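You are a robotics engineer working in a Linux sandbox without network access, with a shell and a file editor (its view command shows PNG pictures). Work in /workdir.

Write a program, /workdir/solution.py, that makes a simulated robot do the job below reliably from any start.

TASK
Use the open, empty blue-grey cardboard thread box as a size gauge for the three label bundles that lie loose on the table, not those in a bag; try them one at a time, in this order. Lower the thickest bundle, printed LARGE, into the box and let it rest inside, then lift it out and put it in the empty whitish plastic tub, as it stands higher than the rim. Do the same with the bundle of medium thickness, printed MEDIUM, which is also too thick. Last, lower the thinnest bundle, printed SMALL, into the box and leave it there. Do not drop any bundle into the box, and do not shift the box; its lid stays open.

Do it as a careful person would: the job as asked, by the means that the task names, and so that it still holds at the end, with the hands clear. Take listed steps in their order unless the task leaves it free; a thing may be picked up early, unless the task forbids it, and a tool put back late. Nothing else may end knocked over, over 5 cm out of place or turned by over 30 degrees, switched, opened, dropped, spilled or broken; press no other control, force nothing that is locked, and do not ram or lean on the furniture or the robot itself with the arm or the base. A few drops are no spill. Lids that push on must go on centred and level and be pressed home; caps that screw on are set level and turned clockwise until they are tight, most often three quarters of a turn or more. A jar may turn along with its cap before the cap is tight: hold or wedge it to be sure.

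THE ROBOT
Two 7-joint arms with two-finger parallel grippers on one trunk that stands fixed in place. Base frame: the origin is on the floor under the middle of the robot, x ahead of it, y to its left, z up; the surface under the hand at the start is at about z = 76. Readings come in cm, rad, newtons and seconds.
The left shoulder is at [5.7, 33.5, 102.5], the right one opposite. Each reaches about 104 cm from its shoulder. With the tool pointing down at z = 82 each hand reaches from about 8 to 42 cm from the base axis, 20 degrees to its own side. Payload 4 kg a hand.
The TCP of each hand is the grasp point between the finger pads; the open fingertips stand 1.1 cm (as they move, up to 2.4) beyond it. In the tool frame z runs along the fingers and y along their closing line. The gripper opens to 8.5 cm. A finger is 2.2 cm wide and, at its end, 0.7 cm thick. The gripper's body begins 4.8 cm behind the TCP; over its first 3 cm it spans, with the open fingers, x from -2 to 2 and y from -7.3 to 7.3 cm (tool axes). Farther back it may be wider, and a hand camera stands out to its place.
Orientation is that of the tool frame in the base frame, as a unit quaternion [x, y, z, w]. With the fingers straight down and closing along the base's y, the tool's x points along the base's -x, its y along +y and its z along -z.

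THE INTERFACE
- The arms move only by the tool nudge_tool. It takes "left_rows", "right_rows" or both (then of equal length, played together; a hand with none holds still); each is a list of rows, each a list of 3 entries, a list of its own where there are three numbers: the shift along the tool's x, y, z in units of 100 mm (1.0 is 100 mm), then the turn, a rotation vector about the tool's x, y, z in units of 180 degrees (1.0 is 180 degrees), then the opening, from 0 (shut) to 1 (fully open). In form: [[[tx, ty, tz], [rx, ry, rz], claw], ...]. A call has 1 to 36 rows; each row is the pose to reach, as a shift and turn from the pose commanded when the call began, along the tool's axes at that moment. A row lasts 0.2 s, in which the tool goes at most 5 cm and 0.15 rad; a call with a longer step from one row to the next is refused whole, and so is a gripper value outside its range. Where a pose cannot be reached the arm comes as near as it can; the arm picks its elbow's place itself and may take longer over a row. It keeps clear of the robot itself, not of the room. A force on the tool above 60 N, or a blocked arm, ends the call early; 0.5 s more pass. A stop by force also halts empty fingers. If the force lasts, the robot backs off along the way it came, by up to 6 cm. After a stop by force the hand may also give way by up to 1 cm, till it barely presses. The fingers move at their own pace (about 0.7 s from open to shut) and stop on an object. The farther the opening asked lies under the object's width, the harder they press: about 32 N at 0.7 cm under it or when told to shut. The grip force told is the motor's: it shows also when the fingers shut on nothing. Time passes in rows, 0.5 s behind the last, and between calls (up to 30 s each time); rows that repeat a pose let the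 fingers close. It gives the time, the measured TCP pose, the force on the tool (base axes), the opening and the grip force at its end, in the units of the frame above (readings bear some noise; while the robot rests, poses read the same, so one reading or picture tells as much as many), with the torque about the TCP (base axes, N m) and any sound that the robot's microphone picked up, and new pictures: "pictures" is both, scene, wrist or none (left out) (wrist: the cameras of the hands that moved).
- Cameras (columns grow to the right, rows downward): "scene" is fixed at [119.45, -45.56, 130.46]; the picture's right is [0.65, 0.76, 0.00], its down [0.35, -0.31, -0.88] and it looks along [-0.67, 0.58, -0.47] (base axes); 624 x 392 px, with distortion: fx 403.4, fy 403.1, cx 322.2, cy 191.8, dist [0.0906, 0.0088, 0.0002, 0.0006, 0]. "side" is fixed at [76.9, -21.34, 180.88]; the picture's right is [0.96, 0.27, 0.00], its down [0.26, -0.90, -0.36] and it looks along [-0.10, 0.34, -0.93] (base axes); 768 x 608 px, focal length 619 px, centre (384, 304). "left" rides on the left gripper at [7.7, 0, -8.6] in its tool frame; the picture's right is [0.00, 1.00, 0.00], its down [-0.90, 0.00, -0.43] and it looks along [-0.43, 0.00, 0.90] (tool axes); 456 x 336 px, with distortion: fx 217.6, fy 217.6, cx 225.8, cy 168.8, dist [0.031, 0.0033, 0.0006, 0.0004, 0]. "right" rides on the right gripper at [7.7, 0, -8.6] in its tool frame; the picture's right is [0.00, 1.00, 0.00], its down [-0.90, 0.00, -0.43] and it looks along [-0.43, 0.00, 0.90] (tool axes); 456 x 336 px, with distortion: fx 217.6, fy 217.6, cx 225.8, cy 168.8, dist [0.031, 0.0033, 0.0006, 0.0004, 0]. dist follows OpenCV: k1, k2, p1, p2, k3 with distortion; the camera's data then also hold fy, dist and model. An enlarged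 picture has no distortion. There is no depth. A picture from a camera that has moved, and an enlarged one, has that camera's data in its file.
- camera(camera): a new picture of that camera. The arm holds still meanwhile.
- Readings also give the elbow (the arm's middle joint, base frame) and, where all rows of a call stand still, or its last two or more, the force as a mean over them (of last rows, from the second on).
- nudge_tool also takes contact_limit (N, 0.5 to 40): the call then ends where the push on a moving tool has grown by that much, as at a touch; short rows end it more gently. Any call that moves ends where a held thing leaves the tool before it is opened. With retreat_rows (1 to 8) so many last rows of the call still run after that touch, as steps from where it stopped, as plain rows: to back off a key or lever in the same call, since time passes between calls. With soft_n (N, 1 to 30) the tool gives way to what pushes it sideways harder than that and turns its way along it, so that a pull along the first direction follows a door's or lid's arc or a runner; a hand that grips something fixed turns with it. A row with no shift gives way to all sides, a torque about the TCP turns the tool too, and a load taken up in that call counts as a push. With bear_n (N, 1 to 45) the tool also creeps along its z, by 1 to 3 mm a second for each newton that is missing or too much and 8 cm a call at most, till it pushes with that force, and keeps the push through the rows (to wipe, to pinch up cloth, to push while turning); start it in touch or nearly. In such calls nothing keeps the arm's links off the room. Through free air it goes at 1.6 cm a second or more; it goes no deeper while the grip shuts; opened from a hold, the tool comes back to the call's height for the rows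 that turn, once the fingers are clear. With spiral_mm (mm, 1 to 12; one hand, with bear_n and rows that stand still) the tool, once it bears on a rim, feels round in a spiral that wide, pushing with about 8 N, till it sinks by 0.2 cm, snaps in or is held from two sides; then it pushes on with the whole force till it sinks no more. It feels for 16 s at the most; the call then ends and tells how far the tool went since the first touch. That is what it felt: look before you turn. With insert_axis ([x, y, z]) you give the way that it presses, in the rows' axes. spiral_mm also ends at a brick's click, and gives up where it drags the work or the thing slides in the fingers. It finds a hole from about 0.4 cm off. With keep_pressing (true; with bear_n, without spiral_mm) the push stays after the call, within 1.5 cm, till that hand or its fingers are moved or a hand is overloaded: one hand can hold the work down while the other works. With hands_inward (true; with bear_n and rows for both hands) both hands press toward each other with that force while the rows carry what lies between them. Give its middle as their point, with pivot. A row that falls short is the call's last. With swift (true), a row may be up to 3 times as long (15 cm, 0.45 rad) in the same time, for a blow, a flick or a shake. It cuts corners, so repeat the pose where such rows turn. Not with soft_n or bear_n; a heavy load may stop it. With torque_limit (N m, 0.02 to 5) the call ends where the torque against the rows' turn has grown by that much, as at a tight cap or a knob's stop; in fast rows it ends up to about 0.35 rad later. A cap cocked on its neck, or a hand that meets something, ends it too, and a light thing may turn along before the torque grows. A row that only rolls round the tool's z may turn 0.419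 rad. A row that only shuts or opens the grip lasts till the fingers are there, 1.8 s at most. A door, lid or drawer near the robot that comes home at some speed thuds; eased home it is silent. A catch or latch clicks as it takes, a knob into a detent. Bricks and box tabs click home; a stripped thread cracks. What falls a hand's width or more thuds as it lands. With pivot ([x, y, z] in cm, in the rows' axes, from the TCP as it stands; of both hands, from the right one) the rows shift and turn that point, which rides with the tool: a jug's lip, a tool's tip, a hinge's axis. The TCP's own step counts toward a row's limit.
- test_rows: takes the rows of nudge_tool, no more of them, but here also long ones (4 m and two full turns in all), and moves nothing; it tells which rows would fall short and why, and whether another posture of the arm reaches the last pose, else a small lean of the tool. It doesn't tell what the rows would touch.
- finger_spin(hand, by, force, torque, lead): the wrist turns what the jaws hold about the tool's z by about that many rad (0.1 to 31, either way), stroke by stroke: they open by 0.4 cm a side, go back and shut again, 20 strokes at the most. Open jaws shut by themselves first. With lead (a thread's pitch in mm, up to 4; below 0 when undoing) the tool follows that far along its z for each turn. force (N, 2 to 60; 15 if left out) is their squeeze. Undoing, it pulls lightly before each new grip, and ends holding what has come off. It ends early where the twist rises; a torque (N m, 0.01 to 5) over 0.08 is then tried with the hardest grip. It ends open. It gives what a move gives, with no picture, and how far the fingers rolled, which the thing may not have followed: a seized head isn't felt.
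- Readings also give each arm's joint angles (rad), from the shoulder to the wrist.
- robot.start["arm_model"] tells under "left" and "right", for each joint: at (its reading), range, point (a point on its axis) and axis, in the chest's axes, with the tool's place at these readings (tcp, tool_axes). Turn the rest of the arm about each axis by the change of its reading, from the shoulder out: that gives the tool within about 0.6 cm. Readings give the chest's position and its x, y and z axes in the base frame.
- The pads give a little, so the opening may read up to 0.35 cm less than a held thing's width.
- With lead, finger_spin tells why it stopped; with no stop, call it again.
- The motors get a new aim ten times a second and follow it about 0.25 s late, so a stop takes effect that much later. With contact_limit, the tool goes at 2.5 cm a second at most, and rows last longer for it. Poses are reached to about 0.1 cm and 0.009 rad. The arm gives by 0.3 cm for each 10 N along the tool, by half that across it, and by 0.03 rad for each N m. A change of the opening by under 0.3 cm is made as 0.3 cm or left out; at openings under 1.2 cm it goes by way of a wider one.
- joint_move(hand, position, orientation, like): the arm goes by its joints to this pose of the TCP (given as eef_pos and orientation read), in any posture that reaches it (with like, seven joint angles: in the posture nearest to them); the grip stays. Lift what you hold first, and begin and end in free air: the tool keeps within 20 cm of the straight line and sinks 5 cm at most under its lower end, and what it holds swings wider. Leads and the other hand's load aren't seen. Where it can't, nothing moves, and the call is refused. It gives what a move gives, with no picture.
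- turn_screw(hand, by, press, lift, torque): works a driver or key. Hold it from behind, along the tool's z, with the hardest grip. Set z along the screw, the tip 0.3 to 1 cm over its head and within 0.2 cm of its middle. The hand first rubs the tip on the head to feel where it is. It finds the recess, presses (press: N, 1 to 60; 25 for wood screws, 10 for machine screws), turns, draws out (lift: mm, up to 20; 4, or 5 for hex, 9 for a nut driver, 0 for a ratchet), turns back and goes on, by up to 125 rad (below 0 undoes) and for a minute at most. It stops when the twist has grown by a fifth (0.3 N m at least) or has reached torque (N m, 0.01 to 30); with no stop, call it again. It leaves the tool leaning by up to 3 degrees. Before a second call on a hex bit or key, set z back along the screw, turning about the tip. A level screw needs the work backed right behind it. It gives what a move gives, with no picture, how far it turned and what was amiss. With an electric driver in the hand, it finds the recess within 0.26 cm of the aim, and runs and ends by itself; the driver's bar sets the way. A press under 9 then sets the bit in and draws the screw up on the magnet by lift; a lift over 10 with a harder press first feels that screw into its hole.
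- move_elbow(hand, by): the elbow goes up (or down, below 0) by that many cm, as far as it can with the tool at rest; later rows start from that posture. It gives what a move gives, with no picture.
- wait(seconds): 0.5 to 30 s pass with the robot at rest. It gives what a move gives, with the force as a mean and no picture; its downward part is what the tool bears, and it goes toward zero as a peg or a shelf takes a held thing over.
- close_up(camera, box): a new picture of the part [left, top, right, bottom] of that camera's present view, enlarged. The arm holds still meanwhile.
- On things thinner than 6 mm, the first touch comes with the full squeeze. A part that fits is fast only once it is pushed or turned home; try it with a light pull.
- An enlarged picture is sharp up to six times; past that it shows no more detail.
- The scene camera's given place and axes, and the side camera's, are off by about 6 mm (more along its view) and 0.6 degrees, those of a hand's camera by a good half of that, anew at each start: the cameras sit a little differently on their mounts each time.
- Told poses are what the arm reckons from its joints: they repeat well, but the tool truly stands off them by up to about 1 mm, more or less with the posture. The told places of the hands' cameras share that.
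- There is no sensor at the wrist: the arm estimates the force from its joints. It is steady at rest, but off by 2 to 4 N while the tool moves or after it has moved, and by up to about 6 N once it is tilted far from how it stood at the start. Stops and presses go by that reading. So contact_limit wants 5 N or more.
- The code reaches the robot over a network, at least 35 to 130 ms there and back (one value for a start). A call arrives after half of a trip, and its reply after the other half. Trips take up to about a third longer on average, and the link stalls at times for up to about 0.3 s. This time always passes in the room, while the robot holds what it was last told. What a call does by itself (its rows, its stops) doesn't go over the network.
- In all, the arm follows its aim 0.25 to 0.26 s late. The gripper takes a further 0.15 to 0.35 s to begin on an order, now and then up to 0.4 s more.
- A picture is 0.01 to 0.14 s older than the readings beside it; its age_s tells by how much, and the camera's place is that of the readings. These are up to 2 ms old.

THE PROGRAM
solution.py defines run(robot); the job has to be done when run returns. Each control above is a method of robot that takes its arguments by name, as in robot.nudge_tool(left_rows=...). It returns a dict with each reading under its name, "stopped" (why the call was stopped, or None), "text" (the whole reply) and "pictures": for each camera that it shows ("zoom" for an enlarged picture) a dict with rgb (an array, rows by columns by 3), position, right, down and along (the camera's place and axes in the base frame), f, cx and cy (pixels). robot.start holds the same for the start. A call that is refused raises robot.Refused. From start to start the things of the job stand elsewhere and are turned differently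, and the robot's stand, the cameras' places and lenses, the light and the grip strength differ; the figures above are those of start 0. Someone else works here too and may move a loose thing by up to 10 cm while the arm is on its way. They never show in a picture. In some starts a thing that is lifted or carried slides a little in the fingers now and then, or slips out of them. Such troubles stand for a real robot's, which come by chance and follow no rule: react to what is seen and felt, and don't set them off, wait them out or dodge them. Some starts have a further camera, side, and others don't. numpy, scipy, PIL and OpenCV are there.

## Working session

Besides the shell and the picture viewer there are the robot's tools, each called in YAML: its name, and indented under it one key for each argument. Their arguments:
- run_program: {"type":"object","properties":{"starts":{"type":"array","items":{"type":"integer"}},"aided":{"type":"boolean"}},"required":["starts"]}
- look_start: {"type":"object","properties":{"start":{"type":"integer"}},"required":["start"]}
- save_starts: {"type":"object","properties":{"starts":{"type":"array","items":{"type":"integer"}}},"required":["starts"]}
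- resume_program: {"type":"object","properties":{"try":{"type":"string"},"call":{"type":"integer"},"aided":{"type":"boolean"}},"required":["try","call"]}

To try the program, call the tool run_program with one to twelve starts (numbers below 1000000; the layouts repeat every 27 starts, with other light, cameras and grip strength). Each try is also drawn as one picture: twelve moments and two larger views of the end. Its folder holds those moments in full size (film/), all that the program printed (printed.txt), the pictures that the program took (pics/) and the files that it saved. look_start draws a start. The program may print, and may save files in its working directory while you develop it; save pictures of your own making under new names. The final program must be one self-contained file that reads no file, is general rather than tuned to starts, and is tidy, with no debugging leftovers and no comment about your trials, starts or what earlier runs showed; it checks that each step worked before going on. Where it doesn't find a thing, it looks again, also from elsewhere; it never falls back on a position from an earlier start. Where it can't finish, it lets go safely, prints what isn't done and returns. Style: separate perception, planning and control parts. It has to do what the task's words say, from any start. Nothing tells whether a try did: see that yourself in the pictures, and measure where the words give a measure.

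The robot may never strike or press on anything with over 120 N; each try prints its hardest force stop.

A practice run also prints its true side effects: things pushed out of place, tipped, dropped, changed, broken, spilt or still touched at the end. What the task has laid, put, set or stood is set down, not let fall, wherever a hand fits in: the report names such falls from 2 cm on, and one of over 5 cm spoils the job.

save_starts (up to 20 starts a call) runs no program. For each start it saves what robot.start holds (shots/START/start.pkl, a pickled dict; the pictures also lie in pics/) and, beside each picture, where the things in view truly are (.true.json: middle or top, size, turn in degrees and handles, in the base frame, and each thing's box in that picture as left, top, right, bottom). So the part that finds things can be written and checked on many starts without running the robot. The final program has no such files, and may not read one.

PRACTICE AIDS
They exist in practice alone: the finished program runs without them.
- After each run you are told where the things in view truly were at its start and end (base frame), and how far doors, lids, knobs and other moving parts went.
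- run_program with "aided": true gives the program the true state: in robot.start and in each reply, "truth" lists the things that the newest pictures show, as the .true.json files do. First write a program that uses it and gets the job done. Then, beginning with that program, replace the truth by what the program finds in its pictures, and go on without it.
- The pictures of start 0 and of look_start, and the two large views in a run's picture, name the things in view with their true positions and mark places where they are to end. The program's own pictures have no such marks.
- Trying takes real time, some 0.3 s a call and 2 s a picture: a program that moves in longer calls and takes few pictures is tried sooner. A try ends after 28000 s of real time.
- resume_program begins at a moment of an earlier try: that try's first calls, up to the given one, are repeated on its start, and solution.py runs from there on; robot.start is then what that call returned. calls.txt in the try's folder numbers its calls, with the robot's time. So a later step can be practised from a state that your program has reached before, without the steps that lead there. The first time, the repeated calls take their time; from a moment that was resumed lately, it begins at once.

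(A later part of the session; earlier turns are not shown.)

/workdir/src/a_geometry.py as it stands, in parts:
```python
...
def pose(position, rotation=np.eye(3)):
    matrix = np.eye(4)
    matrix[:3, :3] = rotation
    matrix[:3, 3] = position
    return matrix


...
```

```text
truly, at the end (base frame, cm): bundle of 200 LARGE labels middle [76.6, -19.6, 83.2], turned 106.0 degrees; top thread box middle [76.7, -19.7, 82.4], turned -89.0 degrees; spare tub middle [73.1, 6.6, 81.9], turned -46.0 degrees; bundle of 150 MEDIUM labels middle [47.6, 22.4, 77.2], turned -90.0 degrees; bundle of 100 SMALL labels middle [51.1, 10.2, 76.8], turned 12.0 degrees; ribbon end of the tied rolls middle [32.5, -31.1, 83.7], its own corners [[37.2, -27.5, 82.7], [27.2, -29.4, 80.8], [26.7, -28.9, 84.2], [37.2, -27.5, 86.2]], 53% lying open; fourth label of the ribbon middle [43.1, -50.7, 80.9], its own corners [[40.9, -48.7, 80.1], [40.5, -52.2, 80.1], [45.3, -52.8, 80.3], [45.7, -49.3, 80.3]], 99% lying open; label tub middle [52.3, -44.2, 81.9], turned -90.0 degrees; concrete weight middle [43.2, 36.1, 78.6], turned -90.0 degrees; label roll middle [43.1, -50.7, 78.7], turned -97.0 degrees; care label middle [45.9, -32.8, 78.6], its own corners [[49.0, -32.1, 79.7], [46.5, -29.7, 79.5], [42.9, -33.5, 77.4], [45.4, -35.9, 77.7]], 100% lying open; size label middle [48.1, -35.2, 78.0], its own corners [[45.0, -36.2, 77.6], [47.8, -38.0, 76.4], [51.2, -34.1, 78.3], [48.5, -32.4, 79.9]], 100% lying open; brand label middle [43.3, -36.4, 77.1], its own corners [[40.2, -35.6, 76.3], [41.4, -38.9, 76.1], [46.4, -37.1, 77.9], [45.2, -33.9, 78.2]], 100% lying open; third label of the ribbon middle [45.2, -51.0, 77.8], its own corners [[45.8, -49.3, 80.3], [45.3, -52.8, 80.3], [43.2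, -52.5, 76.0], [43.7, -49.1, 76.0]], 54% lying open; brand label middle [41.8, -35.4, 76.8], its own corners [[43.6, -38.2, 76.9], [45.0, -35.1, 77.8], [40.1, -32.6, 76.7], [38.6, -35.7, 76.1]], 100% lying open; care label middle [49.4, -29.1, 79.4], its own corners [[51.0, -26.2, 79.1], [47.5, -26.3, 79.3], [47.7, -31.9, 79.8], [51.2, -31.8, 79.5]], 100% lying open
truly, parts that move: middle thread box lid turns from 0 (shut) to 150 (open) degrees: -0 at the start, -0 to -0 on the way, -0 at the end; top thread box lid turns from 0 (shut) to 150 (open) degrees: 150 at the start, 150 to 150 on the way, 150 at the end; bottom thread box lid turns from 0 (shut) to 150 (open) degrees: -0 at the start, -0 to -0 on the way, -0 at the end
nothing was felt under LARGE
LARGE rests in the box, its top 1.1 cm above the rim
Stopped: there is no way to take LARGE to the tub
Not done: LARGE into the tub; MEDIUM into the box; MEDIUM into the tub; SMALL into the box

start 10: the program ran to its end; ended at 392 s after 213 calls; force stops 0; side effects: none; picture: runs/011_start10/film.png
truly, at the start (base frame, cm): bundle of 200 LARGE labels middle [72.7, 0.4, 77.6], turned -52.0 degrees; top thread box middle [76.6, -14.8, 82.4], turned -89.0 degrees; spare tub middle [76.3, 31.2, 81.9], turned -171.0 degrees; bundle of 150 MEDIUM labels middle [51.9, 20.5, 77.2], turned -102.0 degrees; bundle of 100 SMALL labels middle [62.0, 5.5, 76.8], turned 36.0 degrees; ribbon end of the tied rolls middle [32.5, -26.1, 83.7], its own corners [[37.2, -22.5, 82.7], [27.2, -24.4, 80.8], [26.7, -23.9, 84.2], [37.2, -22.5, 86.2]], 53% lying open; tied label rolls middle [31.7, -21.3, 81.6], turned -90.0 degrees; care label middle [47.5, -22.7, 79.5], its own corners [[50.3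, -20.9, 79.4], [47.1, -19.4, 79.4], [44.7, -24.4, 79.6], [47.9, -25.9, 79.7]], 100% lying open; care label middle [45.6, -14.6, 78.1], its own corners [[42.7, -16.1, 77.5], [45.5, -17.9, 78.4], [48.5, -13.2, 78.6], [45.7, -11.3, 77.8]], 100% lying open; size label middle [47.7, -19.8, 78.7], its own corners [[50.7, -21.1, 78.9], [50.1, -17.6, 78.4], [44.7, -18.7, 78.1], [45.3, -22.0, 78.8]], 100% lying open; size label middle [46.8, -13.9, 78.2], its own corners [[43.9, -12.5, 77.3], [44.3, -16.0, 77.8], [49.7, -15.3, 79.0], [49.3, -11.8, 78.7]], 100% lying open; size label middle [44.4, -17.3, 78.1], its own corners [[41.5, -16.0, 77.1], [42.0, -19.5, 77.6], [47.3, -18.5, 79.0], [46.8, -15.1, 78.6]], 100% lying open; care label middle [47.5, -19.8, 78.6], its own corners [[46.4, -22.9, 78.9], [49.8, -22.1, 79.1], [48.7, -16.7, 78.2], [45.3, -17.5, 78.0]], 100% lying open; size label middle [44.8, -18.8, 78.3], its own corners [[46.2, -15.7, 78.3], [42.8, -16.4, 77.2], [43.5, -21.8, 78.6], [46.8, -21.1, 79.4]], 100% lying open; care label middle [44.9, -15.5, 77.9], its own corners [[44.2, -12.3, 77.5], [41.9, -14.8, 76.8], [45.6, -18.7, 78.4], [47.9, -16.2, 79.0]], 100% lying open; care label middle [47.2, -13.4, 78.0], its own corners [[50.2, -12.2, 78.5], [47.5, -10.1, 77.8], [44.1, -14.5, 77.6], [46.8, -16.6, 78.3]], 100% lying open
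truly, at the end (base frame, cm): bundle of 200 LARGE labels middle [77.0, 31.1, 78.0], turned -90.0 degrees; top thread box middle [76.7, -14.7, 82.4], turned -89.0 degrees; spare tub middle [76.3, 31.2, 81.9], turned -171.0 degrees; bundle of 150 MEDIUM labels middle [78.1, 31.1, 80.8], turned -92.0 degrees; bundle of 100 SMALL labels middle [76.7, -14.5, 82.4], turned 106.0 degrees; fourth label of the ribbon middle [43.1, -45.7, 80.9], its own corners [[41.0, -43.7, 80.1], [40.5, -47.2, 80.1], [45.3, -47.8, 80.3], [45.7, -44.3, 80.3]], 99% lying open; label tub middle [52.3, -39.2, 81.9], turned -90.0 degrees; concrete weight middle [43.2, 41.1, 78.6], turned -90.0 degrees; label roll middle [43.1, -45.7, 78.7], turned -97.0 degrees; ribbon end of the tied rolls middle [32.5, -26.1, 83.7], its own corners [[37.2, -22.5, 82.7], [27.2, -24.4, 80.8], [26.7, -23.9, 84.2], [37.2, -22.5, 86.2]], 53% lying open; third label of the ribbon middle [45.2, -46.0, 77.8], its own corners [[45.8, -44.3, 80.3], [45.4, -47.8, 80.3], [43.2, -47.5, 76.0], [43.7, -44.1, 76.0]], 54% lying open; second label of the ribbon middle [40.6, -45.4, 76.0], its own corners [[43.6, -44.1, 76.0], [43.2, -47.5, 76.0], [37.6, -46.8, 76.0], [38.0, -43.4, 76.0]], 100% lying open; size label middle [49.7, -40.1, 76.5], its own corners [[50.2, -36.9, 76.6], [47.0, -38.2, 76.5], [49.2, -43.4, 76.5], [52.4, -42.0, 76.5]], 100% lying open; care label middle [45.9, -27.8, 78.6], its own corners [[49.0, -27.1, 79.7], [46.5, -24.7, 79.5], [42.9, -28.5, 77.4], [45.4, -30.9, 77.7]], 100% lying open; brand label middle [43.3, -31.4, 77.1], its own corners [[40.2, -30.6, 76.3], [41.4, -33.9, 76.1], [46.4, -32.1, 77.9], [45.2, -28.9, 78.2]], 100% lying open; size label middle [48.1, -30.2, 78.0], its own corners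 [[45.0, -31.2, 77.6], [47.8, -33.0, 76.4], [51.2, -29.1, 78.3], [48.5, -27.4, 79.9]], 100% lying open
truly, parts that move: top thread box lid turns from 0 (shut) to 150 (open) degrees: 150 at the start, 150 to 150 on the way, 150 at the end; middle thread box lid turns from 0 (shut) to 150 (open) degrees: -0 at the start, -0 to -0 on the way, -0 at the end; bottom thread box lid turns from 0 (shut) to 150 (open) degrees: -0 at the start, -0 to -0 on the way, -0 at the end
LARGE no longer lies where it was seen
LARGE rests in the box, its top 1.2 cm above the rim
LARGE lies in the tub
MEDIUM rests in the box, its top 0.3 cm above the rim
MEDIUM lies in the tub
SMALL rests in the box, its top 0.5 cm below the rim
Done: LARGE and MEDIUM are in the tub, SMALL is in the box

start 11: the program ran to its end; ended at 355 s after 195 calls; force stops 0; side effects: none; picture: runs/011_start11/film.png
truly, at the start (base frame, cm): bundle of 200 LARGE labels middle [58.8, -4.6, 77.6], turned -45.0 degrees; top thread box middle [76.6, -19.8, 82.4], turned -89.0 degrees; spare tub middle [84.2, 2.6, 81.9], turned -128.0 degrees; bundle of 150 MEDIUM labels middle [54.3, 9.5, 77.2], turned 77.0 degrees; bundle of 100 SMALL labels middle [42.9, 19.5, 76.8], turned 103.0 degrees; ribbon end of the tied rolls middle [32.5, -31.1, 83.7], its own corners [[37.2, -27.5, 82.7], [27.2, -29.4, 80.8], [26.7, -28.9, 84.2], [37.2, -27.5, 86.2]], 53% lying open; tied label rolls middle [31.7, -26.3, 81.6], turned -90.0 degrees; care label middle [47.5, -27.7, 79.5], its own corners [[50.3, -25.9, 79.4], [47.1, -24.4, 79.4], [44.7, -29.4, 79.6], [47.9, -30.9, 79.7]], 100% lying open; size label middle [47.7, -24.8, 78.7], its own corners [[50.7, -26.1, 78.9], [50.1, -22.6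, 78.4], [44.7, -23.7, 78.1], [45.3, -27.0, 78.8]], 100% lying open; size label middle [44.4, -22.3, 78.1], its own corners [[41.5, -21.0, 77.1], [42.0, -24.5, 77.6], [47.3, -23.5, 79.0], [46.8, -20.1, 78.6]], 100% lying open; care label middle [45.6, -19.6, 78.1], its own corners [[42.7, -21.1, 77.5], [45.5, -22.9, 78.4], [48.5, -18.2, 78.6], [45.7, -16.3, 77.8]], 100% lying open; size label middle [44.8, -23.8, 78.3], its own corners [[46.2, -20.7, 78.3], [42.8, -21.4, 77.2], [43.5, -26.8, 78.6], [46.8, -26.1, 79.4]], 100% lying open; care label middle [47.5, -24.8, 78.6], its own corners [[46.4, -27.9, 78.9], [49.8, -27.1, 79.1], [48.7, -21.7, 78.2], [45.3, -22.5, 78.0]], 100% lying open; care label middle [44.9, -26.4, 78.5], its own corners [[42.2, -28.0, 77.5], [44.8, -29.7, 78.8], [47.7, -24.9, 79.4], [44.9, -23.2, 78.0]], 100% lying open; care label middle [44.9, -20.5, 77.9], its own corners [[44.2, -17.3, 77.5], [41.9, -19.8, 76.8], [45.6, -23.7, 78.4], [47.9, -21.2, 79.0]], 100% lying open; size label middle [46.8, -18.9, 78.2], its own corners [[43.9, -17.5, 77.3], [44.3, -21.0, 77.8], [49.7, -20.3, 79.0], [49.3, -16.8, 78.7]], 100% lying open
truly, at the end (base frame, cm): bundle of 200 LARGE labels middle [86.0, 3.5, 78.0], turned -65.0 degrees; top thread box middle [76.8, -19.7, 82.4], turned -88.0 degrees; spare tub middle [84.2, 2.6, 81.9], turned -128.0 degrees; bundle of 150 MEDIUM labels middle [86.4, 3.8, 80.8], turned 113.0 degrees; bundle of 100 SMALL labels middle [76.7, -19.6, 82.4], turned 107.0 degrees; ribbon end of the tied rolls middle [32.5, -31.1, 83.7], its own corners [[37.2, -27.5, 82.7], [27.2, -29.4, 80.8], [26.7, -28.9, 84.2], [37.2, -27.5, 86.2]], 53% lying open; fourth label of the ribbon middle [43.1, -50.7, 80.9], its own corners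 [[40.9, -48.7, 80.1], [40.5, -52.2, 80.1], [45.3, -52.8, 80.3], [45.7, -49.3, 80.3]], 99% lying open; label tub middle [52.3, -44.2, 81.9], turned -90.0 degrees; concrete weight middle [43.2, 36.1, 78.6], turned -90.0 degrees; label roll middle [43.1, -50.7, 78.7], turned -97.0 degrees; care label middle [45.9, -32.8, 78.6], its own corners [[49.0, -32.1, 79.7], [46.5, -29.7, 79.5], [42.9, -33.5, 77.4], [45.4, -35.9, 77.7]], 100% lying open; size label middle [48.1, -35.2, 78.0], its own corners [[45.0, -36.2, 77.6], [47.8, -38.0, 76.4], [51.2, -34.1, 78.3], [48.5, -32.4, 79.9]], 100% lying open; brand label middle [43.3, -36.4, 77.1], its own corners [[40.2, -35.6, 76.3], [41.4, -38.9, 76.1], [46.4, -37.1, 77.9], [45.2, -33.9, 78.2]], 100% lying open; third label of the ribbon middle [45.2, -51.0, 77.8], its own corners [[45.8, -49.3, 80.3], [45.3, -52.8, 80.3], [43.2, -52.5, 76.0], [43.7, -49.1, 76.0]], 54% lying open; brand label middle [41.8, -35.4, 76.8], its own corners [[43.6, -38.2, 76.9], [45.0, -35.1, 77.8], [40.1, -32.6, 76.7], [38.6, -35.7, 76.1]], 100% lying open; care label middle [49.4, -29.1, 79.4], its own corners [[51.0, -26.2, 79.1], [47.5, -26.3, 79.3], [47.7, -31.9, 79.8], [51.2, -31.8, 79.5]], 100% lying open
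truly, parts that move: middle thread box lid turns from 0 (shut) to 150 (open) degrees: -0 at the start, -0 to -0 on the way, -0 at the end; top thread box lid turns from 0 (shut) to 150 (open) degrees: 150 at the start, 150 to 150 on the way, 150 at the end; bottom thread box lid turns from 0 (shut) to 150 (open) degrees: -0 at the start, -0 to -0 on the way, -0 at the end
LARGE rests in the box, its top 1.1 cm above the rim
LARGE lies in the tub
MEDIUM no longer lies where it was seen
nothing was felt under MEDIUM
MEDIUM rests in the box, its top 0.2 cm above the rim
MEDIUM lies in the tub
SMALL rests in the box, its top 0.5 cm below the rim
Done: LARGE and MEDIUM are in the tub, SMALL is in the box

start 13: the program ran to its end; ended at 388 s after 208 calls; force stops 0; side effects: none; picture: runs/011_start13/film.png
truly, at the start (base frame, cm): bundle of 200 LARGE labels middle [49.1, 3.7, 77.6], turned 51.0 degrees; top thread box middle [76.6, -14.8, 82.4], turned -89.0 degrees; spare tub middle [77.3, 4.0, 81.9], turned 152.0 degrees; bundle of 150 MEDIUM labels middle [42.8, 18.4, 77.2], turned 149.0 degrees; bundle of 100 SMALL labels middle [35.5, -3.2, 76.8], turned -138.0 degrees; ribbon end of the tied rolls middle [32.5, -26.1, 83.7], its own corners [[37.2, -22.5, 82.7], [27.2, -24.4, 80.8], [26.7, -23.9, 84.2], [37.2, -22.5, 86.2]], 53% lying open; tied label rolls middle [31.7, -21.3, 81.6], turned -90.0 degrees; care label middle [47.5, -22.7, 79.5], its own corners [[50.3, -20.9, 79.4], [47.1, -19.4, 79.4], [44.7, -24.4, 79.6], [47.9, -25.9, 79.7]], 100% lying open; size label middle [47.7, -19.8, 78.7], its own corners [[50.7, -21.1, 78.9], [50.1, -17.6, 78.4], [44.7, -18.7, 78.1], [45.3, -22.0, 78.8]], 100% lying open; care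 label middle [45.6, -14.6, 78.1], its own corners [[42.7, -16.1, 77.5], [45.5, -17.9, 78.4], [48.5, -13.2, 78.6], [45.7, -11.3, 77.8]], 100% lying open; care label middle [47.5, -19.8, 78.6], its own corners [[46.4, -22.9, 78.9], [49.8, -22.1, 79.1], [48.7, -16.7, 78.2], [45.3, -17.5, 78.0]], 100% lying open; size label middle [44.4, -17.3, 78.1], its own corners [[41.5, -16.0, 77.1], [42.0, -19.5, 77.6], [47.3, -18.5, 79.0], [46.8, -15.1, 78.6]], 100% lying open; size label middle [46.8, -13.9, 78.2], its own corners [[43.9, -12.5, 77.3], [44.3, -16.0, 77.8], [49.7, -15.3, 79.0], [49.3, -11.8, 78.7]], 100% lying open; size label middle [44.8, -18.8, 78.3], its own corners [[46.2, -15.7, 78.3], [42.8, -16.4, 77.2], [43.5, -21.8, 78.6], [46.8, -21.1, 79.4]], 100% lying open; care label middle [44.9, -15.5, 77.9], its own corners [[44.2, -12.3, 77.5], [41.9, -14.8, 76.8], [45.6, -18.7, 78.4], [47.9, -16.2, 79.0]], 100% lying open; care label middle [47.2, -13.4, 78.0], its own corners [[50.2, -12.2, 78.5], [47.5, -10.1, 77.8], [44.1, -14.5, 77.6], [46.8, -16.6, 78.3]], 100% lying open
truly, at the end (base frame, cm): bundle of 200 LARGE labels middle [77.8, 3.7, 78.0], turned 69.0 degrees; top thread box middle [76.7, -14.8, 82.4], turned -88.0 degrees; spare tub middle [77.3, 4.0, 81.9], turned 152.0 degrees; bundle of 150 MEDIUM labels middle [78.9, 4.9, 80.8], turned 118.0 degrees; bundle of 100 SMALL labels middle [76.9, -14.7, 82.4], turned 106.0 degrees; fourth label of the ribbon middle [43.1, -45.7, 80.9], its own corners [[41.0, -43.7, 80.1], [40.5, -47.2, 80.1], [45.3, -47.8, 80.3], [45.7, -44.3, 80.3]], 99% lying open; label tub middle [52.3, -39.2, 81.9], turned -90.0 degrees; label roll middle [43.1, -45.7, 78.7], turned -97.0 degrees; concrete weight middle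 [43.2, 41.1, 78.6], turned -90.0 degrees; ribbon end of the tied rolls middle [32.5, -26.1, 83.7], its own corners [[37.2, -22.5, 82.7], [27.2, -24.4, 80.8], [26.7, -23.9, 84.2], [37.2, -22.5, 86.2]], 53% lying open; third label of the ribbon middle [45.2, -46.0, 77.8], its own corners [[45.8, -44.3, 80.3], [45.4, -47.8, 80.3], [43.2, -47.5, 76.0], [43.7, -44.1, 76.0]], 54% lying open; second label of the ribbon middle [40.6, -45.4, 76.0], its own corners [[43.6, -44.1, 76.0], [43.2, -47.5, 76.0], [37.6, -46.8, 76.0], [38.0, -43.4, 76.0]], 100% lying open; size label middle [49.7, -40.1, 76.5], its own corners [[50.2, -36.9, 76.6], [47.0, -38.2, 76.5], [49.2, -43.4, 76.5], [52.4, -42.0, 76.5]], 100% lying open; care label middle [45.9, -27.8, 78.6], its own corners [[49.0, -27.1, 79.7], [46.5, -24.7, 79.5], [42.9, -28.5, 77.4], [45.4, -30.9, 77.7]], 100% lying open; brand label middle [43.3, -31.4, 77.1], its own corners [[40.2, -30.6, 76.3], [41.4, -33.9, 76.1], [46.4, -32.1, 77.9], [45.2, -28.9, 78.2]], 100% lying open; size label middle [48.1, -30.2, 78.0], its own corners [[45.0, -31.2, 77.6], [47.8, -33.0, 76.4], [51.2, -29.1, 78.3], [48.5, -27.4, 79.9]], 100% lying open
truly, parts that move: top thread box lid turns from 0 (shut) to 150 (open) degrees: 150 at the start, 150 to 150 on the way, 150 at the end; middle thread box lid turns from 0 (shut) to 150 (open) degrees: -0 at the start, -0 to -0 on the way, -0 at the end; bottom thread box lid turns from 0 (shut) to 150 (open) degrees: -0 at the start, -0 to -0 on the way, -0 at the end
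LARGE rests in the box, its top 1.1 cm above the rim
the fingers touched something over LARGE
LARGE lies in the tub
MEDIUM rests in the box, its top 0.4 cm above the rim
MEDIUM lies in the tub
SMALL rests in the box, its top 0.5 cm below the rim
Done: LARGE and MEDIUM are in the tub, SMALL is in the box

start 14: the program ran to its end; ended at 333 s after 181 calls; force stops 0; side effects: none; picture: runs/011_start14/film.png
truly, at the start (base frame, cm): bundle of 200 LARGE labels middle [51.9, -0.2, 77.6], turned -86.0 degrees; top thread box middle [76.6, -19.8, 82.4], turned -89.0 degrees; spare tub middle [73.6, 11.3, 81.9], turned 166.0 degrees; bundle of 150 MEDIUM labels middle [42.2, 23.8, 77.2], turned -14.0 degrees; bundle of 100 SMALL labels middle [33.3, -6.2, 76.8], turned 125.0 degrees; ribbon end of the tied rolls middle [32.5, -31.1, 83.7], its own corners [[37.2, -27.5, 82.7], [27.2, -29.4, 80.8], [26.7, -28.9, 84.2], [37.2, -27.5, 86.2]], 53% lying open; tied label rolls middle [31.7, -26.3, 81.6], turned -90.0 degrees; care label middle [47.5, -27.7, 79.5], its own corners [[50.3, -25.9, 79.4], [47.1, -24.4, 79.4], [44.7, -29.4, 79.6], [47.9, -30.9, 79.7]], 100% lying open; care label middle [45.6, -19.6, 78.1], its own corners [[42.7, -21.1, 77.5], [45.5, -22.9, 78.4], [48.5, -18.2, 78.6], [45.7, -16.3, 77.8]], 100% lying open; size label middle [47.7, -24.8, 78.7], its own corners [[50.7, -26.1, 78.9], [50.1, -22.6, 78.4], [44.7, -23.7, 78.1], [45.3, -27.0, 78.8]], 100% lying open; size label middle [44.4, -22.3, 78.1], its own corners [[41.5, -21.0, 77.1], [42.0, -24.5, 77.6], [47.3, -23.5, 79.0], [46.8, -20.1, 78.6]], 100% lying open; size label middle [44.8, -23.8, 78.3], its own corners [[46.2, -20.7, 78.3], [42.8, -21.4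, 77.2], [43.5, -26.8, 78.6], [46.8, -26.1, 79.4]], 100% lying open; care label middle [47.5, -24.8, 78.6], its own corners [[46.4, -27.9, 78.9], [49.8, -27.1, 79.1], [48.7, -21.7, 78.2], [45.3, -22.5, 78.0]], 100% lying open; size label middle [46.8, -18.9, 78.2], its own corners [[43.9, -17.5, 77.3], [44.3, -21.0, 77.8], [49.7, -20.3, 79.0], [49.3, -16.8, 78.7]], 100% lying open; care label middle [44.9, -20.5, 77.9], its own corners [[44.2, -17.3, 77.5], [41.9, -19.8, 76.8], [45.6, -23.7, 78.4], [47.9, -21.2, 79.0]], 100% lying open; care label middle [44.9, -26.4, 78.5], its own corners [[42.2, -28.0, 77.5], [44.8, -29.7, 78.8], [47.7, -24.9, 79.4], [44.9, -23.2, 78.0]], 100% lying open
truly, at the end (base frame, cm): bundle of 200 LARGE labels middle [74.3, 11.1, 78.0], turned -107.0 degrees; top thread box middle [76.7, -19.7, 82.4], turned -89.0 degrees; spare tub middle [73.6, 11.3, 81.9], turned 166.0 degrees; bundle of 150 MEDIUM labels middle [75.1, 12.3, 80.8], turned -56.0 degrees; bundle of 100 SMALL labels middle [33.3, -6.2, 76.8], turned 125.0 degrees; ribbon end of the tied rolls middle [32.5, -31.1, 83.7], its own corners [[37.2, -27.5, 82.7], [27.2, -29.4, 80.8], [26.7, -28.9, 84.2], [37.2, -27.5, 86.2]], 53% lying open; fourth label of the ribbon middle [43.1, -50.7, 80.9], its own corners [[40.9, -48.7, 80.1], [40.5, -52.2, 80.1], [45.3, -52.8, 80.3], [45.7, -49.3, 80.3]], 99% lying open; label tub middle [52.3, -44.2, 81.9], turned -90.0 degrees; concrete weight middle [43.2, 36.1, 78.6], turned -90.0 degrees; label roll middle [43.1, -50.7, 78.7], turned -97.0 degrees; care label middle [45.9, -32.8, 78.6], its own corners [[49.0, -32.1, 79.7], [46.5, -29.7, 79.5], [42.9, -33.5, 77.4], [45.4, -35.9, 77.7]], 100% lying open; size label middle [48.1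, -35.2, 78.0], its own corners [[45.0, -36.2, 77.6], [47.8, -38.0, 76.4], [51.2, -34.1, 78.3], [48.5, -32.4, 79.9]], 100% lying open; brand label middle [43.3, -36.4, 77.1], its own corners [[40.2, -35.6, 76.3], [41.4, -38.9, 76.1], [46.4, -37.1, 77.9], [45.2, -33.9, 78.2]], 100% lying open; third label of the ribbon middle [45.2, -51.0, 77.8], its own corners [[45.8, -49.3, 80.3], [45.3, -52.8, 80.3], [43.2, -52.5, 76.0], [43.7, -49.1, 76.0]], 54% lying open; brand label middle [41.8, -35.4, 76.8], its own corners [[43.6, -38.2, 76.9], [45.0, -35.1, 77.8], [40.1, -32.6, 76.7], [38.6, -35.7, 76.1]], 100% lying open; care label middle [49.4, -29.1, 79.4], its own corners [[51.0, -26.2, 79.1], [47.5, -26.3, 79.3], [47.7, -31.9, 79.8], [51.2, -31.8, 79.5]], 100% lying open
truly, parts that move: middle thread box lid turns from 0 (shut) to 150 (open) degrees: -0 at the start, -0 to -0 on the way, -0 at the end; top thread box lid turns from 0 (shut) to 150 (open) degrees: 150 at the start, 150 to 150 on the way, 150 at the end; bottom thread box lid turns from 0 (shut) to 150 (open) degrees: -0 at the start, -0 to -0 on the way, -0 at the end
LARGE rests in the box, its top 1.2 cm above the rim
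LARGE lies in the tub
MEDIUM no longer lies where it was seen
MEDIUM rests in the box, its top 0.4 cm above the rim
MEDIUM lies in the tub
Stopped: there is no way to take SMALL to the box
Not done: SMALL into the box

start 15: the program ran to its end; ended at 287 s after 141 calls; force stops 0; side effects: none; picture: runs/011_start15/film.png
truly, at the start (base frame, cm): bundle of 200 LARGE labels middle [65.4, -0.5, 77.6], turned -2.0 degrees; top thread box middle [76.6, -19.8, 82.4], turned -89.0 degrees; spare tub middle [79.7, 12.1, 81.9], turned 32.0 degrees; bundle of 150 MEDIUM labels middle [51.0, 24.2, 77.2], turned -132.0 degrees; bundle of 100 SMALL labels middle [35.3, 17.1, 76.8], turned 125.0 degrees; tied label rolls middle [31.7, -26.3, 81.6], turned -90.0 degrees; ribbon end of the tied rolls middle [32.5, -31.1, 83.7], its own corners [[37.2, -27.5, 82.7], [27.2, -29.4, 80.8], [26.7, -28.9, 84.2], [37.2, -27.5, 86.2]], 53% lying open; care label middle [45.6, -19.6, 78.1], its own corners [[42.7, -21.1, 77.5], [45.5, -22.9, 78.4], [48.5, -18.2, 78.6], [45.7, -16.3, 77.8]], 100% lying open; size label middle [46.8, -18.9, 78.2], its own corners [[43.9, -17.5, 77.3], [44.3, -21.0, 77.8], [49.7, -20.3, 79.0], [49.3, -16.8, 78.7]], 100% lying open; care label middle [47.2, -18.4, 78.0], its own corners [[50.2, -17.2, 78.5], [47.5, -15.1, 77.8], [44.1, -19.5, 77.6], [46.8, -21.6, 78.3]], 100% lying open; care label middle [44.9, -20.5, 77.9], its own corners [[44.2, -17.3, 77.5], [41.9, -19.8, 76.8], [45.6, -23.7, 78.4], [47.9, -21.2, 79.0]], 100% lying open; care label middle [44.6, -18.7, 77.4], its own corners [[47.6, -17.6, 78.1], [45.1, -15.4, 77.3], [41.5, -19.8, 76.7], [44.1, -22.0, 77.5]], 100% lying open; size label middle [44.4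, -22.3, 78.1], its own corners [[41.5, -21.0, 77.1], [42.0, -24.5, 77.6], [47.3, -23.5, 79.0], [46.8, -20.1, 78.6]], 100% lying open; size label middle [44.8, -23.8, 78.3], its own corners [[46.2, -20.7, 78.3], [42.8, -21.4, 77.2], [43.5, -26.8, 78.6], [46.8, -26.1, 79.4]], 100% lying open; care label middle [46.5, -16.9, 76.9], its own corners [[47.7, -19.8, 78.0], [49.7, -17.2, 76.8], [45.2, -13.9, 76.1], [43.2, -16.6, 77.0]], 100% lying open; size label middle [43.3, -21.6, 76.9], its own corners [[40.6, -23.3, 76.0], [43.6, -24.9, 76.8], [46.0, -19.9, 77.8], [43.0, -18.3, 76.8]], 100% lying open
truly, at the end (base frame, cm): bundle of 200 LARGE labels middle [62.1, -2.9, 77.6], turned -90.0 degrees; top thread box middle [76.7, -19.7, 82.4], turned -89.0 degrees; spare tub middle [79.7, 12.1, 81.9], turned 32.0 degrees; bundle of 150 MEDIUM labels middle [51.0, 24.2, 77.2], turned -132.0 degrees; bundle of 100 SMALL labels middle [35.3, 17.1, 76.8], turned 125.0 degrees; ribbon end of the tied rolls middle [32.5, -31.1, 83.7], its own corners [[37.2, -27.5, 82.7], [27.2, -29.4, 80.8], [26.7, -28.9, 84.2], [37.2, -27.5, 86.2]], 53% lying open; fourth label of the ribbon middle [43.1, -50.7, 80.9], its own corners [[40.9, -48.7, 80.1], [40.5, -52.2, 80.1], [45.3, -52.8, 80.3], [45.7, -49.3, 80.3]], 99% lying open; label tub middle [52.3, -44.2, 81.9], turned -90.0 degrees; care label middle [45.9, -32.8, 78.6], its own corners [[49.0, -32.1, 79.7], [46.5, -29.7, 79.5], [42.9, -33.5, 77.4], [45.4, -35.9, 77.7]], 100% lying open; label roll middle [43.1, -50.7, 78.7], turned -97.0 degrees; concrete weight middle [43.2, 36.1, 78.6], turned -90.0 degrees; size label middle [48.1, -35.2, 78.0], its own corners [[45.0, -36.2, 77.6], [47.8, -38.0, 76.4], [51.2, -34.1,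 78.3], [48.5, -32.4, 79.9]], 100% lying open; brand label middle [43.3, -36.4, 77.1], its own corners [[40.2, -35.6, 76.3], [41.4, -38.9, 76.1], [46.4, -37.1, 77.9], [45.2, -33.9, 78.2]], 100% lying open; care label middle [49.4, -29.1, 79.4], its own corners [[51.0, -26.2, 79.1], [47.5, -26.3, 79.3], [47.7, -31.9, 79.8], [51.2, -31.8, 79.5]], 100% lying open; care label middle [47.5, -27.7, 79.5], its own corners [[50.3, -25.9, 79.4], [47.1, -24.4, 79.4], [44.7, -29.4, 79.6], [47.9, -30.9, 79.7]], 100% lying open; brand label middle [41.8, -35.4, 76.8], its own corners [[43.6, -38.2, 76.9], [45.0, -35.1, 77.8], [40.1, -32.6, 76.7], [38.6, -35.7, 76.1]], 100% lying open
truly, parts that move: middle thread box lid turns from 0 (shut) to 150 (open) degrees: -0 at the start, -0 to -0 on the way, -0 at the end; top thread box lid turns from 0 (shut) to 150 (open) degrees: 150 at the start, 150 to 150 on the way, 150 at the end; bottom thread box lid turns from 0 (shut) to 150 (open) degrees: -0 at the start, -0 to -0 on the way, -0 at the end
nothing was felt under LARGE
nothing was felt under LARGE
LARGE rests in the box, its top 1.0 cm above the rim
Stopped: the right arm falls short
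Stopped: the right arm falls short
Not done: LARGE into the tub; MEDIUM into the box; MEDIUM into the tub; SMALL into the box

start 16: the program ran to its end; ended at 539 s after 261 calls; force stops 0; side effects: none; picture: runs/011_start16/film.png
truly, at the start (base frame, cm): bundle of 200 LARGE labels middle [73.5, -4.8, 77.6], turned 37.0 degrees; top thread box middle [81.6, -19.8, 82.4], turned -89.0 degrees; spare tub middle [75.4, 11.7, 81.9], turned 120.0 degrees; bundle of 150 MEDIUM labels middle [42.2, 16.2, 77.2], turned 45.0 degrees; bundle of 100 SMALL labels middle [57.0, 12.8, 76.8], turned -173.0 degrees; ribbon end of the tied rolls middle [37.5, -31.1, 83.7], its own corners [[42.2, -27.5, 82.7], [32.2, -29.4, 80.8], [31.7, -28.9, 84.2], [42.2, -27.5, 86.2]], 53% lying open; tied label rolls middle [36.7, -26.3, 81.6], turned -90.0 degrees; size label middle [49.4, -22.3, 78.1], its own corners [[46.5, -21.1, 77.1], [47.0, -24.5, 77.6], [52.3, -23.5, 79.0], [51.8, -20.1, 78.6]], 100% lying open; size label middle [49.8, -23.8, 78.3], its own corners [[51.2, -20.7, 78.3], [47.8, -21.4, 77.2], [48.5, -26.8, 78.6], [51.8, -26.1, 79.4]], 100% lying open; care label middle [50.6, -19.6, 78.1], its own corners [[47.7, -21.1, 77.5], [50.5, -22.9, 78.4], [53.5, -18.2, 78.6], [50.7, -16.3, 77.8]], 100% lying open; care label middle [49.9, -20.5, 77.9], its own corners [[49.2, -17.3, 77.5], [46.9, -19.8, 76.8], [50.6, -23.7, 78.4], [52.9, -21.2, 79.0]], 100% lying open; care label middle [49.9, -26.4, 78.5], its own corners [[47.2, -28.0, 77.5], [49.8, -29.7, 78.8], [52.7, -24.9, 79.4], [49.9, -23.2, 78.0]], 100% lying open; care label middle [52.5, -27.7, 79.5], its own corners [[55.3, -25.9, 79.4], [52.1, -24.4, 79.4], [49.7, -29.4,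 79.6], [52.9, -30.9, 79.7]], 100% lying open; size label middle [51.8, -18.9, 78.2], its own corners [[48.9, -17.5, 77.3], [49.3, -21.0, 77.8], [54.7, -20.3, 79.0], [54.3, -16.8, 78.7]], 100% lying open; size label middle [52.7, -24.8, 78.7], its own corners [[55.7, -26.1, 78.9], [55.1, -22.6, 78.4], [49.7, -23.7, 78.1], [50.3, -27.0, 78.8]], 100% lying open; care label middle [49.6, -18.7, 77.4], its own corners [[52.6, -17.6, 78.1], [50.1, -15.4, 77.3], [46.5, -19.8, 76.7], [49.1, -22.0, 77.5]], 100% lying open
truly, at the end (base frame, cm): bundle of 200 LARGE labels middle [76.1, 11.3, 78.0], turned 74.0 degrees; top thread box middle [81.7, -19.8, 82.4], turned -89.0 degrees; spare tub middle [75.4, 11.7, 81.9], turned 120.0 degrees; bundle of 150 MEDIUM labels middle [77.5, 10.9, 80.8], turned -108.0 degrees; bundle of 100 SMALL labels middle [81.7, -19.8, 82.4], turned 106.0 degrees; ribbon end of the tied rolls middle [37.5, -31.1, 83.7], its own corners [[42.2, -27.5, 82.7], [32.2, -29.4, 80.8], [31.7, -28.9, 84.2], [42.2, -27.5, 86.2]], 53% lying open; fourth label of the ribbon middle [48.1, -50.7, 80.9], its own corners [[45.9, -48.7, 80.1], [45.5, -52.2, 80.1], [50.3, -52.8, 80.3], [50.7, -49.3, 80.3]], 99% lying open; concrete weight middle [48.2, 36.1, 78.6], turned -90.0 degrees; label roll middle [48.1, -50.7, 78.7], turned -97.0 degrees; label tub middle [57.3, -44.2, 81.9], turned -90.0 degrees; tied label rolls middle [36.7, -26.3, 81.6], turned -90.0 degrees; care label middle [50.9, -32.8, 78.6], its own corners [[54.0, -32.1, 79.7], [51.5, -29.7, 79.5], [47.9, -33.5, 77.4], [50.4, -35.9, 77.7]], 100% lying open; brand label middle [48.3, -36.4, 77.1], its own corners [[45.2, -35.6, 76.3], [46.4, -38.9, 76.1], [51.4, -37.2, 77.9], [50.2, -33.9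, 78.2]], 100% lying open; brand label middle [46.8, -35.4, 76.8], its own corners [[48.6, -38.2, 76.9], [50.0, -35.1, 77.8], [45.1, -32.6, 76.7], [43.6, -35.7, 76.1]], 100% lying open; brand label middle [46.6, -35.7, 76.7], its own corners [[49.5, -37.0, 77.2], [48.9, -33.7, 77.8], [43.6, -34.3, 76.1], [44.1, -37.8, 76.0]], 100% lying open; third label of the ribbon middle [50.2, -51.0, 77.8], its own corners [[50.8, -49.3, 80.3], [50.3, -52.8, 80.3], [48.2, -52.5, 76.0], [48.7, -49.1, 76.0]], 54% lying open
truly, parts that move: top thread box lid turns from 0 (shut) to 150 (open) degrees: 150 at the start, 150 to 150 on the way, 150 at the end; middle thread box lid turns from 0 (shut) to 150 (open) degrees: -0 at the start, -0 to -0 on the way, -0 at the end; bottom thread box lid turns from 0 (shut) to 150 (open) degrees: -0 at the start, -0 to -0 on the way, -0 at the end
LARGE rests in the box, its top 1.1 cm above the rim
LARGE lies in the tub
MEDIUM rests in the box, its top 0.3 cm above the rim
MEDIUM lies in the tub
nothing was felt under SMALL
nothing was felt under SMALL
SMALL rests in the box, its top 0.6 cm below the rim
Done: LARGE and MEDIUM are in the tub, SMALL is in the box

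start 17: the program ran to its end; ended at 476 s after 298 calls; force stops 0; side effects: none; picture: runs/011_start17/film.png
truly, at the start (base frame, cm): bundle of 200 LARGE labels middle [67.8, 13.1, 77.6], turned -131.0 degrees; top thread box middle [81.6, -19.8, 82.4], turned -89.0 degrees; spare tub middle [81.0, -3.6, 81.9], turned 146.0 degrees; bundle of 150 MEDIUM labels middle [50.6, -7.6, 77.2], turned 126.0 degrees; bundle of 100 SMALL labels middle [60.3, 17.8, 76.8], turned -167.0 degrees; ribbon end of the tied rolls middle [37.5, -31.1, 83.7], its own corners [[42.2, -27.5, 82.7], [32.2, -29.4, 80.8], [31.7, -28.9, 84.2], [42.2, -27.5, 86.2]], 53% lying open; tied label rolls middle [36.7, -26.3, 81.6], turned -90.0 degrees; concrete weight middle [48.2, 36.1, 78.6], turned -90.0 degrees; care label middle [49.6, -19.3, 77.7], its own corners [[46.8, -20.7, 76.8], [49.5, -22.6, 77.9], [52.5, -17.9, 78.5], [49.7, -16.0, 77.4]], 100% lying open; size label middle [48.2, -21.9, 77.4], its own corners [[45.3, -21.0, 76.1], [46.1, -24.4, 76.7], [51.1, -22.8, 78.7], [50.3, -19.5, 78.1]], 100% lying open; care label middle [49.0, -20.2, 77.5], its own corners [[48.3, -17.1, 76.8], [46.1, -19.7, 76.1], [49.8, -23.4, 78.1], [52.0, -20.8, 78.9]], 100% lying open; size label middle [49.3, -23.6, 78.0], its own corners [[50.4, -20.4, 78.1], [47.2, -21.4, 76.6], [48.1, -26.6, 78.3], [51.3, -25.7, 79.5]], 100% lying open; size label middle [50.9, -18.6, 78.0], its own corners [[48.2, -17.2, 76.7], [48.4, -20.7, 77.3], [53.7, -20.0, 79.2], [53.4, -16.6, 78.7]], 100% lying open; care label middle [51.5, -18.1, 77.9], its own corners [[54.5, -16.9, 78.7], [51.9, -14.9, 77.5], [48.5, -19.3, 77.1], [51.0, -21.4, 78.3]], 100% lying open; care label middle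 [49.0, -18.5, 77.0], its own corners [[51.9, -17.4, 78.1], [49.5, -15.3, 76.6], [46.0, -19.7, 76.1], [48.6, -21.8, 77.2]], 100% lying open; care label middle [49.6, -26.2, 78.4], its own corners [[47.1, -28.0, 77.2], [49.7, -29.5, 78.9], [52.2, -24.6, 79.6], [49.6, -23.0, 77.8]], 100% lying open
truly, at the end (base frame, cm): bundle of 200 LARGE labels middle [83.4, -2.7, 78.0], turned -65.0 degrees; top thread box middle [81.7, -19.8, 82.4], turned -89.0 degrees; spare tub middle [81.0, -3.6, 81.9], turned 146.0 degrees; bundle of 150 MEDIUM labels middle [83.1, -2.8, 80.8], turned 112.0 degrees; bundle of 100 SMALL labels middle [57.4, 12.6, 76.8], turned -169.0 degrees; ribbon end of the tied rolls middle [37.5, -31.1, 83.7], its own corners [[42.2, -27.5, 82.7], [32.2, -29.4, 80.8], [31.7, -28.9, 84.2], [42.2, -27.5, 86.2]], 53% lying open; fourth label of the ribbon middle [48.1, -50.7, 80.9], its own corners [[45.9, -48.7, 80.1], [45.5, -52.2, 80.1], [50.3, -52.8, 80.3], [50.7, -49.3, 80.3]], 99% lying open; tied label rolls middle [36.7, -26.3, 81.6], turned -90.0 degrees; care label middle [50.9, -32.9, 78.6], its own corners [[53.9, -32.1, 79.8], [51.3, -29.7, 79.5], [47.9, -33.6, 77.4], [50.4, -36.0, 77.7]], 100% lying open; label tub middle [57.3, -44.2, 81.9], turned -90.0 degrees; brand label middle [47.9, -36.6, 77.0], its own corners [[44.8, -35.8, 76.3], [46.0, -39.1, 76.0], [51.0, -37.4, 77.8], [49.9, -34.1, 78.0]], 100% lying open; brand label middle [46.7, -35.5, 76.8], its own corners [[48.4, -38.3, 76.8], [49.9, -35.3, 77.7], [45.1, -32.6, 76.6], [43.5, -35.7, 76.1]], 100% lying open; brand label middle [46.5, -35.8, 76.6], its own corners [[49.4, -37.2, 77.1], [48.8, -33.8, 77.7], [43.5, -34.4, 76.1], [44.0, -37.8, 76.0]], 100% lying open; brand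 label middle [46.3, -31.9, 77.1], its own corners [[43.3, -30.7, 76.2], [44.0, -34.1, 76.5], [49.2, -33.0, 78.4], [48.6, -29.6, 77.8]], 100% lying open; brand label middle [48.1, -32.2, 77.3], its own corners [[48.6, -35.4, 77.0], [50.9, -33.3, 78.6], [47.6, -28.9, 77.4], [45.2, -31.1, 76.2]], 100% lying open; size label middle [53.1, -35.2, 78.0], its own corners [[49.9, -36.2, 77.6], [52.6, -38.1, 76.5], [56.2, -34.2, 78.1], [53.6, -32.5, 79.8]], 100% lying open
truly, parts that move: top thread box lid turns from 0 (shut) to 150 (open) degrees: 150 at the start, 150 to 150 on the way, 150 at the end; middle thread box lid turns from 0 (shut) to 150 (open) degrees: -0 at the start, -0 to -0 on the way, -0 at the end; bottom thread box lid turns from 0 (shut) to 150 (open) degrees: -0 at the start, -0 to -0 on the way, -0 at the end
LARGE rests in the box, its top 1.1 cm above the rim
LARGE lies in the tub
MEDIUM rests in the box, its top 0.3 cm above the rim
MEDIUM lies in the tub
the fingers stopped at 2.5 cm, not on SMALL
the right arm falls short
the right arm falls short
the right arm falls short
the right arm falls short
the right arm falls short
the right arm falls short
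the right arm falls short
the right arm falls short
the right arm falls short
the right arm falls short
Stopped: SMALL didn't get into the box in 12 attempts
Stopped: the right arm falls short
Not done: SMALL into the box
```

```bash
cd /workdir
cat > show.py <<'E'
import sys,re
run,a,b=sys.argv[1],int(sys.argv[2]),int(sys.argv[3]); keys=sys.argv[4:]
n=0
for line in open(f'/workdir/runs/{run}/trace.txt'):
    m=re.match(r'(\d+) ',line)
    if m: n=int(m.group(1))
    if not a<=n<=b: continue
    m=re.match(r'(\d+) look (\d+) \w+ (\[.*\])',line)
    if m: print(m.group(1),'look',m.group(2),*[f'{k} {c} {y}' for k,c,y in eval(m.group(3)) if k in keys])
    else:
        line=line.rstrip().replace('stopped in row','STOP').replace('np.float64','').replace('the force on the tool changed by as much as was asked','touch')
        line=re.sub(r'; the commanded pose.*','',line); line=re.sub(r' +',' ',line)
        print(line[:260])
E
for s in 9 11 15 16; do echo == $s; grep "set_down/feel" runs/011_start$s/trace.txt | cut -c1-135; done
```

```text
== 9
47 t106 r lay_in_box/set_down/feel 30 [ 76.29 -19.73  84.68] err 0.52 0.4 gap 3.53 F [-0.4, -0.7, 5.3]  
52 t124 r lay_on_table/set_down/feel 30 [55.89 -5.08 79.15] err 0.74 0.3 gap 3.53 F [0.8, -0.8, 1.3] stopped in row 28 (right hand): th
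79 t170 r lay_in_box/set_down/feel 30 [ 76.25 -19.68  84.72] err 0.56 0.1 gap 3.53 F [-0.1, 0.0, 2.8] stopped in row 30 (right hand): t
== 11
52 t103 r lay_in_box/set_down/feel 30 [ 76.37 -19.63  84.77] err 0.56 0.3 gap 3.52 F [-0.2, 1.0, 1.3] stopped in row 30 (right hand): t
111 t198 r lay_in_box/set_down/feel 30 [ 76.35 -19.65  84.45] err 0.60 0.1 gap 3.49 F [-0.5, 1.8, 6.8]  
116 t216 r lay_on_table/set_down/feel 30 [53.82  0.86 78.91] err 0.86 0.2 gap 3.49 F [0.1, -1.1, 0.2] stopped in row 25 (right hand): t
135 t250 r lay_in_box/set_down/feel 30 [ 76.31 -19.74  84.44] err 0.59 0.2 gap 3.49 F [0.8, 0.7, 1.0] stopped in row 30 (right hand): t
185 t339 r lay_in_box/set_down/feel 30 [ 76.36 -19.66  84.31] err 0.47 0.4 gap 3.52 F [-0.6, 1.1, 0.9] stopped in row 30 (right hand): 
== 15
52 t110 r lay_in_box/set_down/feel 30 [ 76.43 -19.83  84.77] err 0.51 0.3 gap 3.51 F [-0.6, -0.4, 4.5]  
57 t127 r lay_on_table/set_down/feel 30 [63.82 -1.04 79.23] err 0.83 0.1 gap 3.51 F [0.4, 0.0, 0.5] stopped in row 25 (right hand): the
84 t178 r lay_in_box/set_down/feel 30 [ 76.5  -19.79  84.68] err 0.42 0.2 gap 3.48 F [0.5, -0.3, 4.1]  
89 t195 r lay_on_table/set_down/feel 30 [61.93 -1.08 79.15] err 0.74 0.3 gap 3.48 F [-0.1, -0.3, 0.2] stopped in row 27 (right hand): t
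115 t240 r lay_in_box/set_down/feel 30 [ 76.45 -19.85  84.8 ] err 0.54 0.3 gap 3.51 F [0.7, 0.2, -0.4] stopped in row 30 (right hand): 
134 t276 r lay_on_table/set_down/feel 30 [61.9  -2.95 79.35] err 0.95 0.1 gap 3.48 F [0.3, 0.7, -0.4] stopped in row 25 (right hand): t
== 16
46 t104 r lay_in_box/set_down/feel 30 [ 81.32 -19.88  84.78] err 0.66 0.4 gap 3.51 F [1.3, -0.9, 2.2] stopped in row 29 (right hand): t
64 t141 r lay_on_table/set_down/feel 30 [47.73 -1.03 79.18] err 0.83 0.1 gap 3.48 F [1.6, 0.6, 1.0] stopped in row 26 (right hand): the
114 t244 r lay_in_box/set_down/feel 30 [ 79.44 -19.81  84.81] err 0.69 0.2 gap 3.48 F [1.8, 0.4, 3.5] stopped in row 27 (right hand): t
132 t281 r lay_on_table/set_down/feel 30 [47.6  -1.   79.34] err 0.89 0.3 gap 3.48 F [0.8, 2.9, 1.8] stopped in row 25 (right hand): th
187 t384 r lay_in_box/set_down/feel 30 [ 81.27 -19.93  84.52] err 0.63 0.2 gap 3.51 F [2.6, 3.0, 6.3]  
192 t403 r lay_on_table/set_down/feel 30 [53.69 10.7  79.03] err 0.90 0.4 gap 3.48 F [1.6, -0.5, 2.8] stopped in row 24 (right hand): t
219 t453 r lay_in_box/set_down/feel 30 [ 81.28 -19.89  84.45] err 0.56 0.3 gap 3.51 F [1.8, 1.9, 6.3]  
224 t473 r lay_on_table/set_down/feel 30 [53.71 10.71 78.94] err 0.79 0.3 gap 3.51 F [1.6, -1.0, 1.7] stopped in row 29 (right hand): t
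251 t523 r lay_in_box/set_down/feel 30 [ 81.29 -19.92  84.54] err 0.65 0.5 gap 3.48 F [1.9, 1.1, 1.9] stopped in row 30 (right hand): t
```

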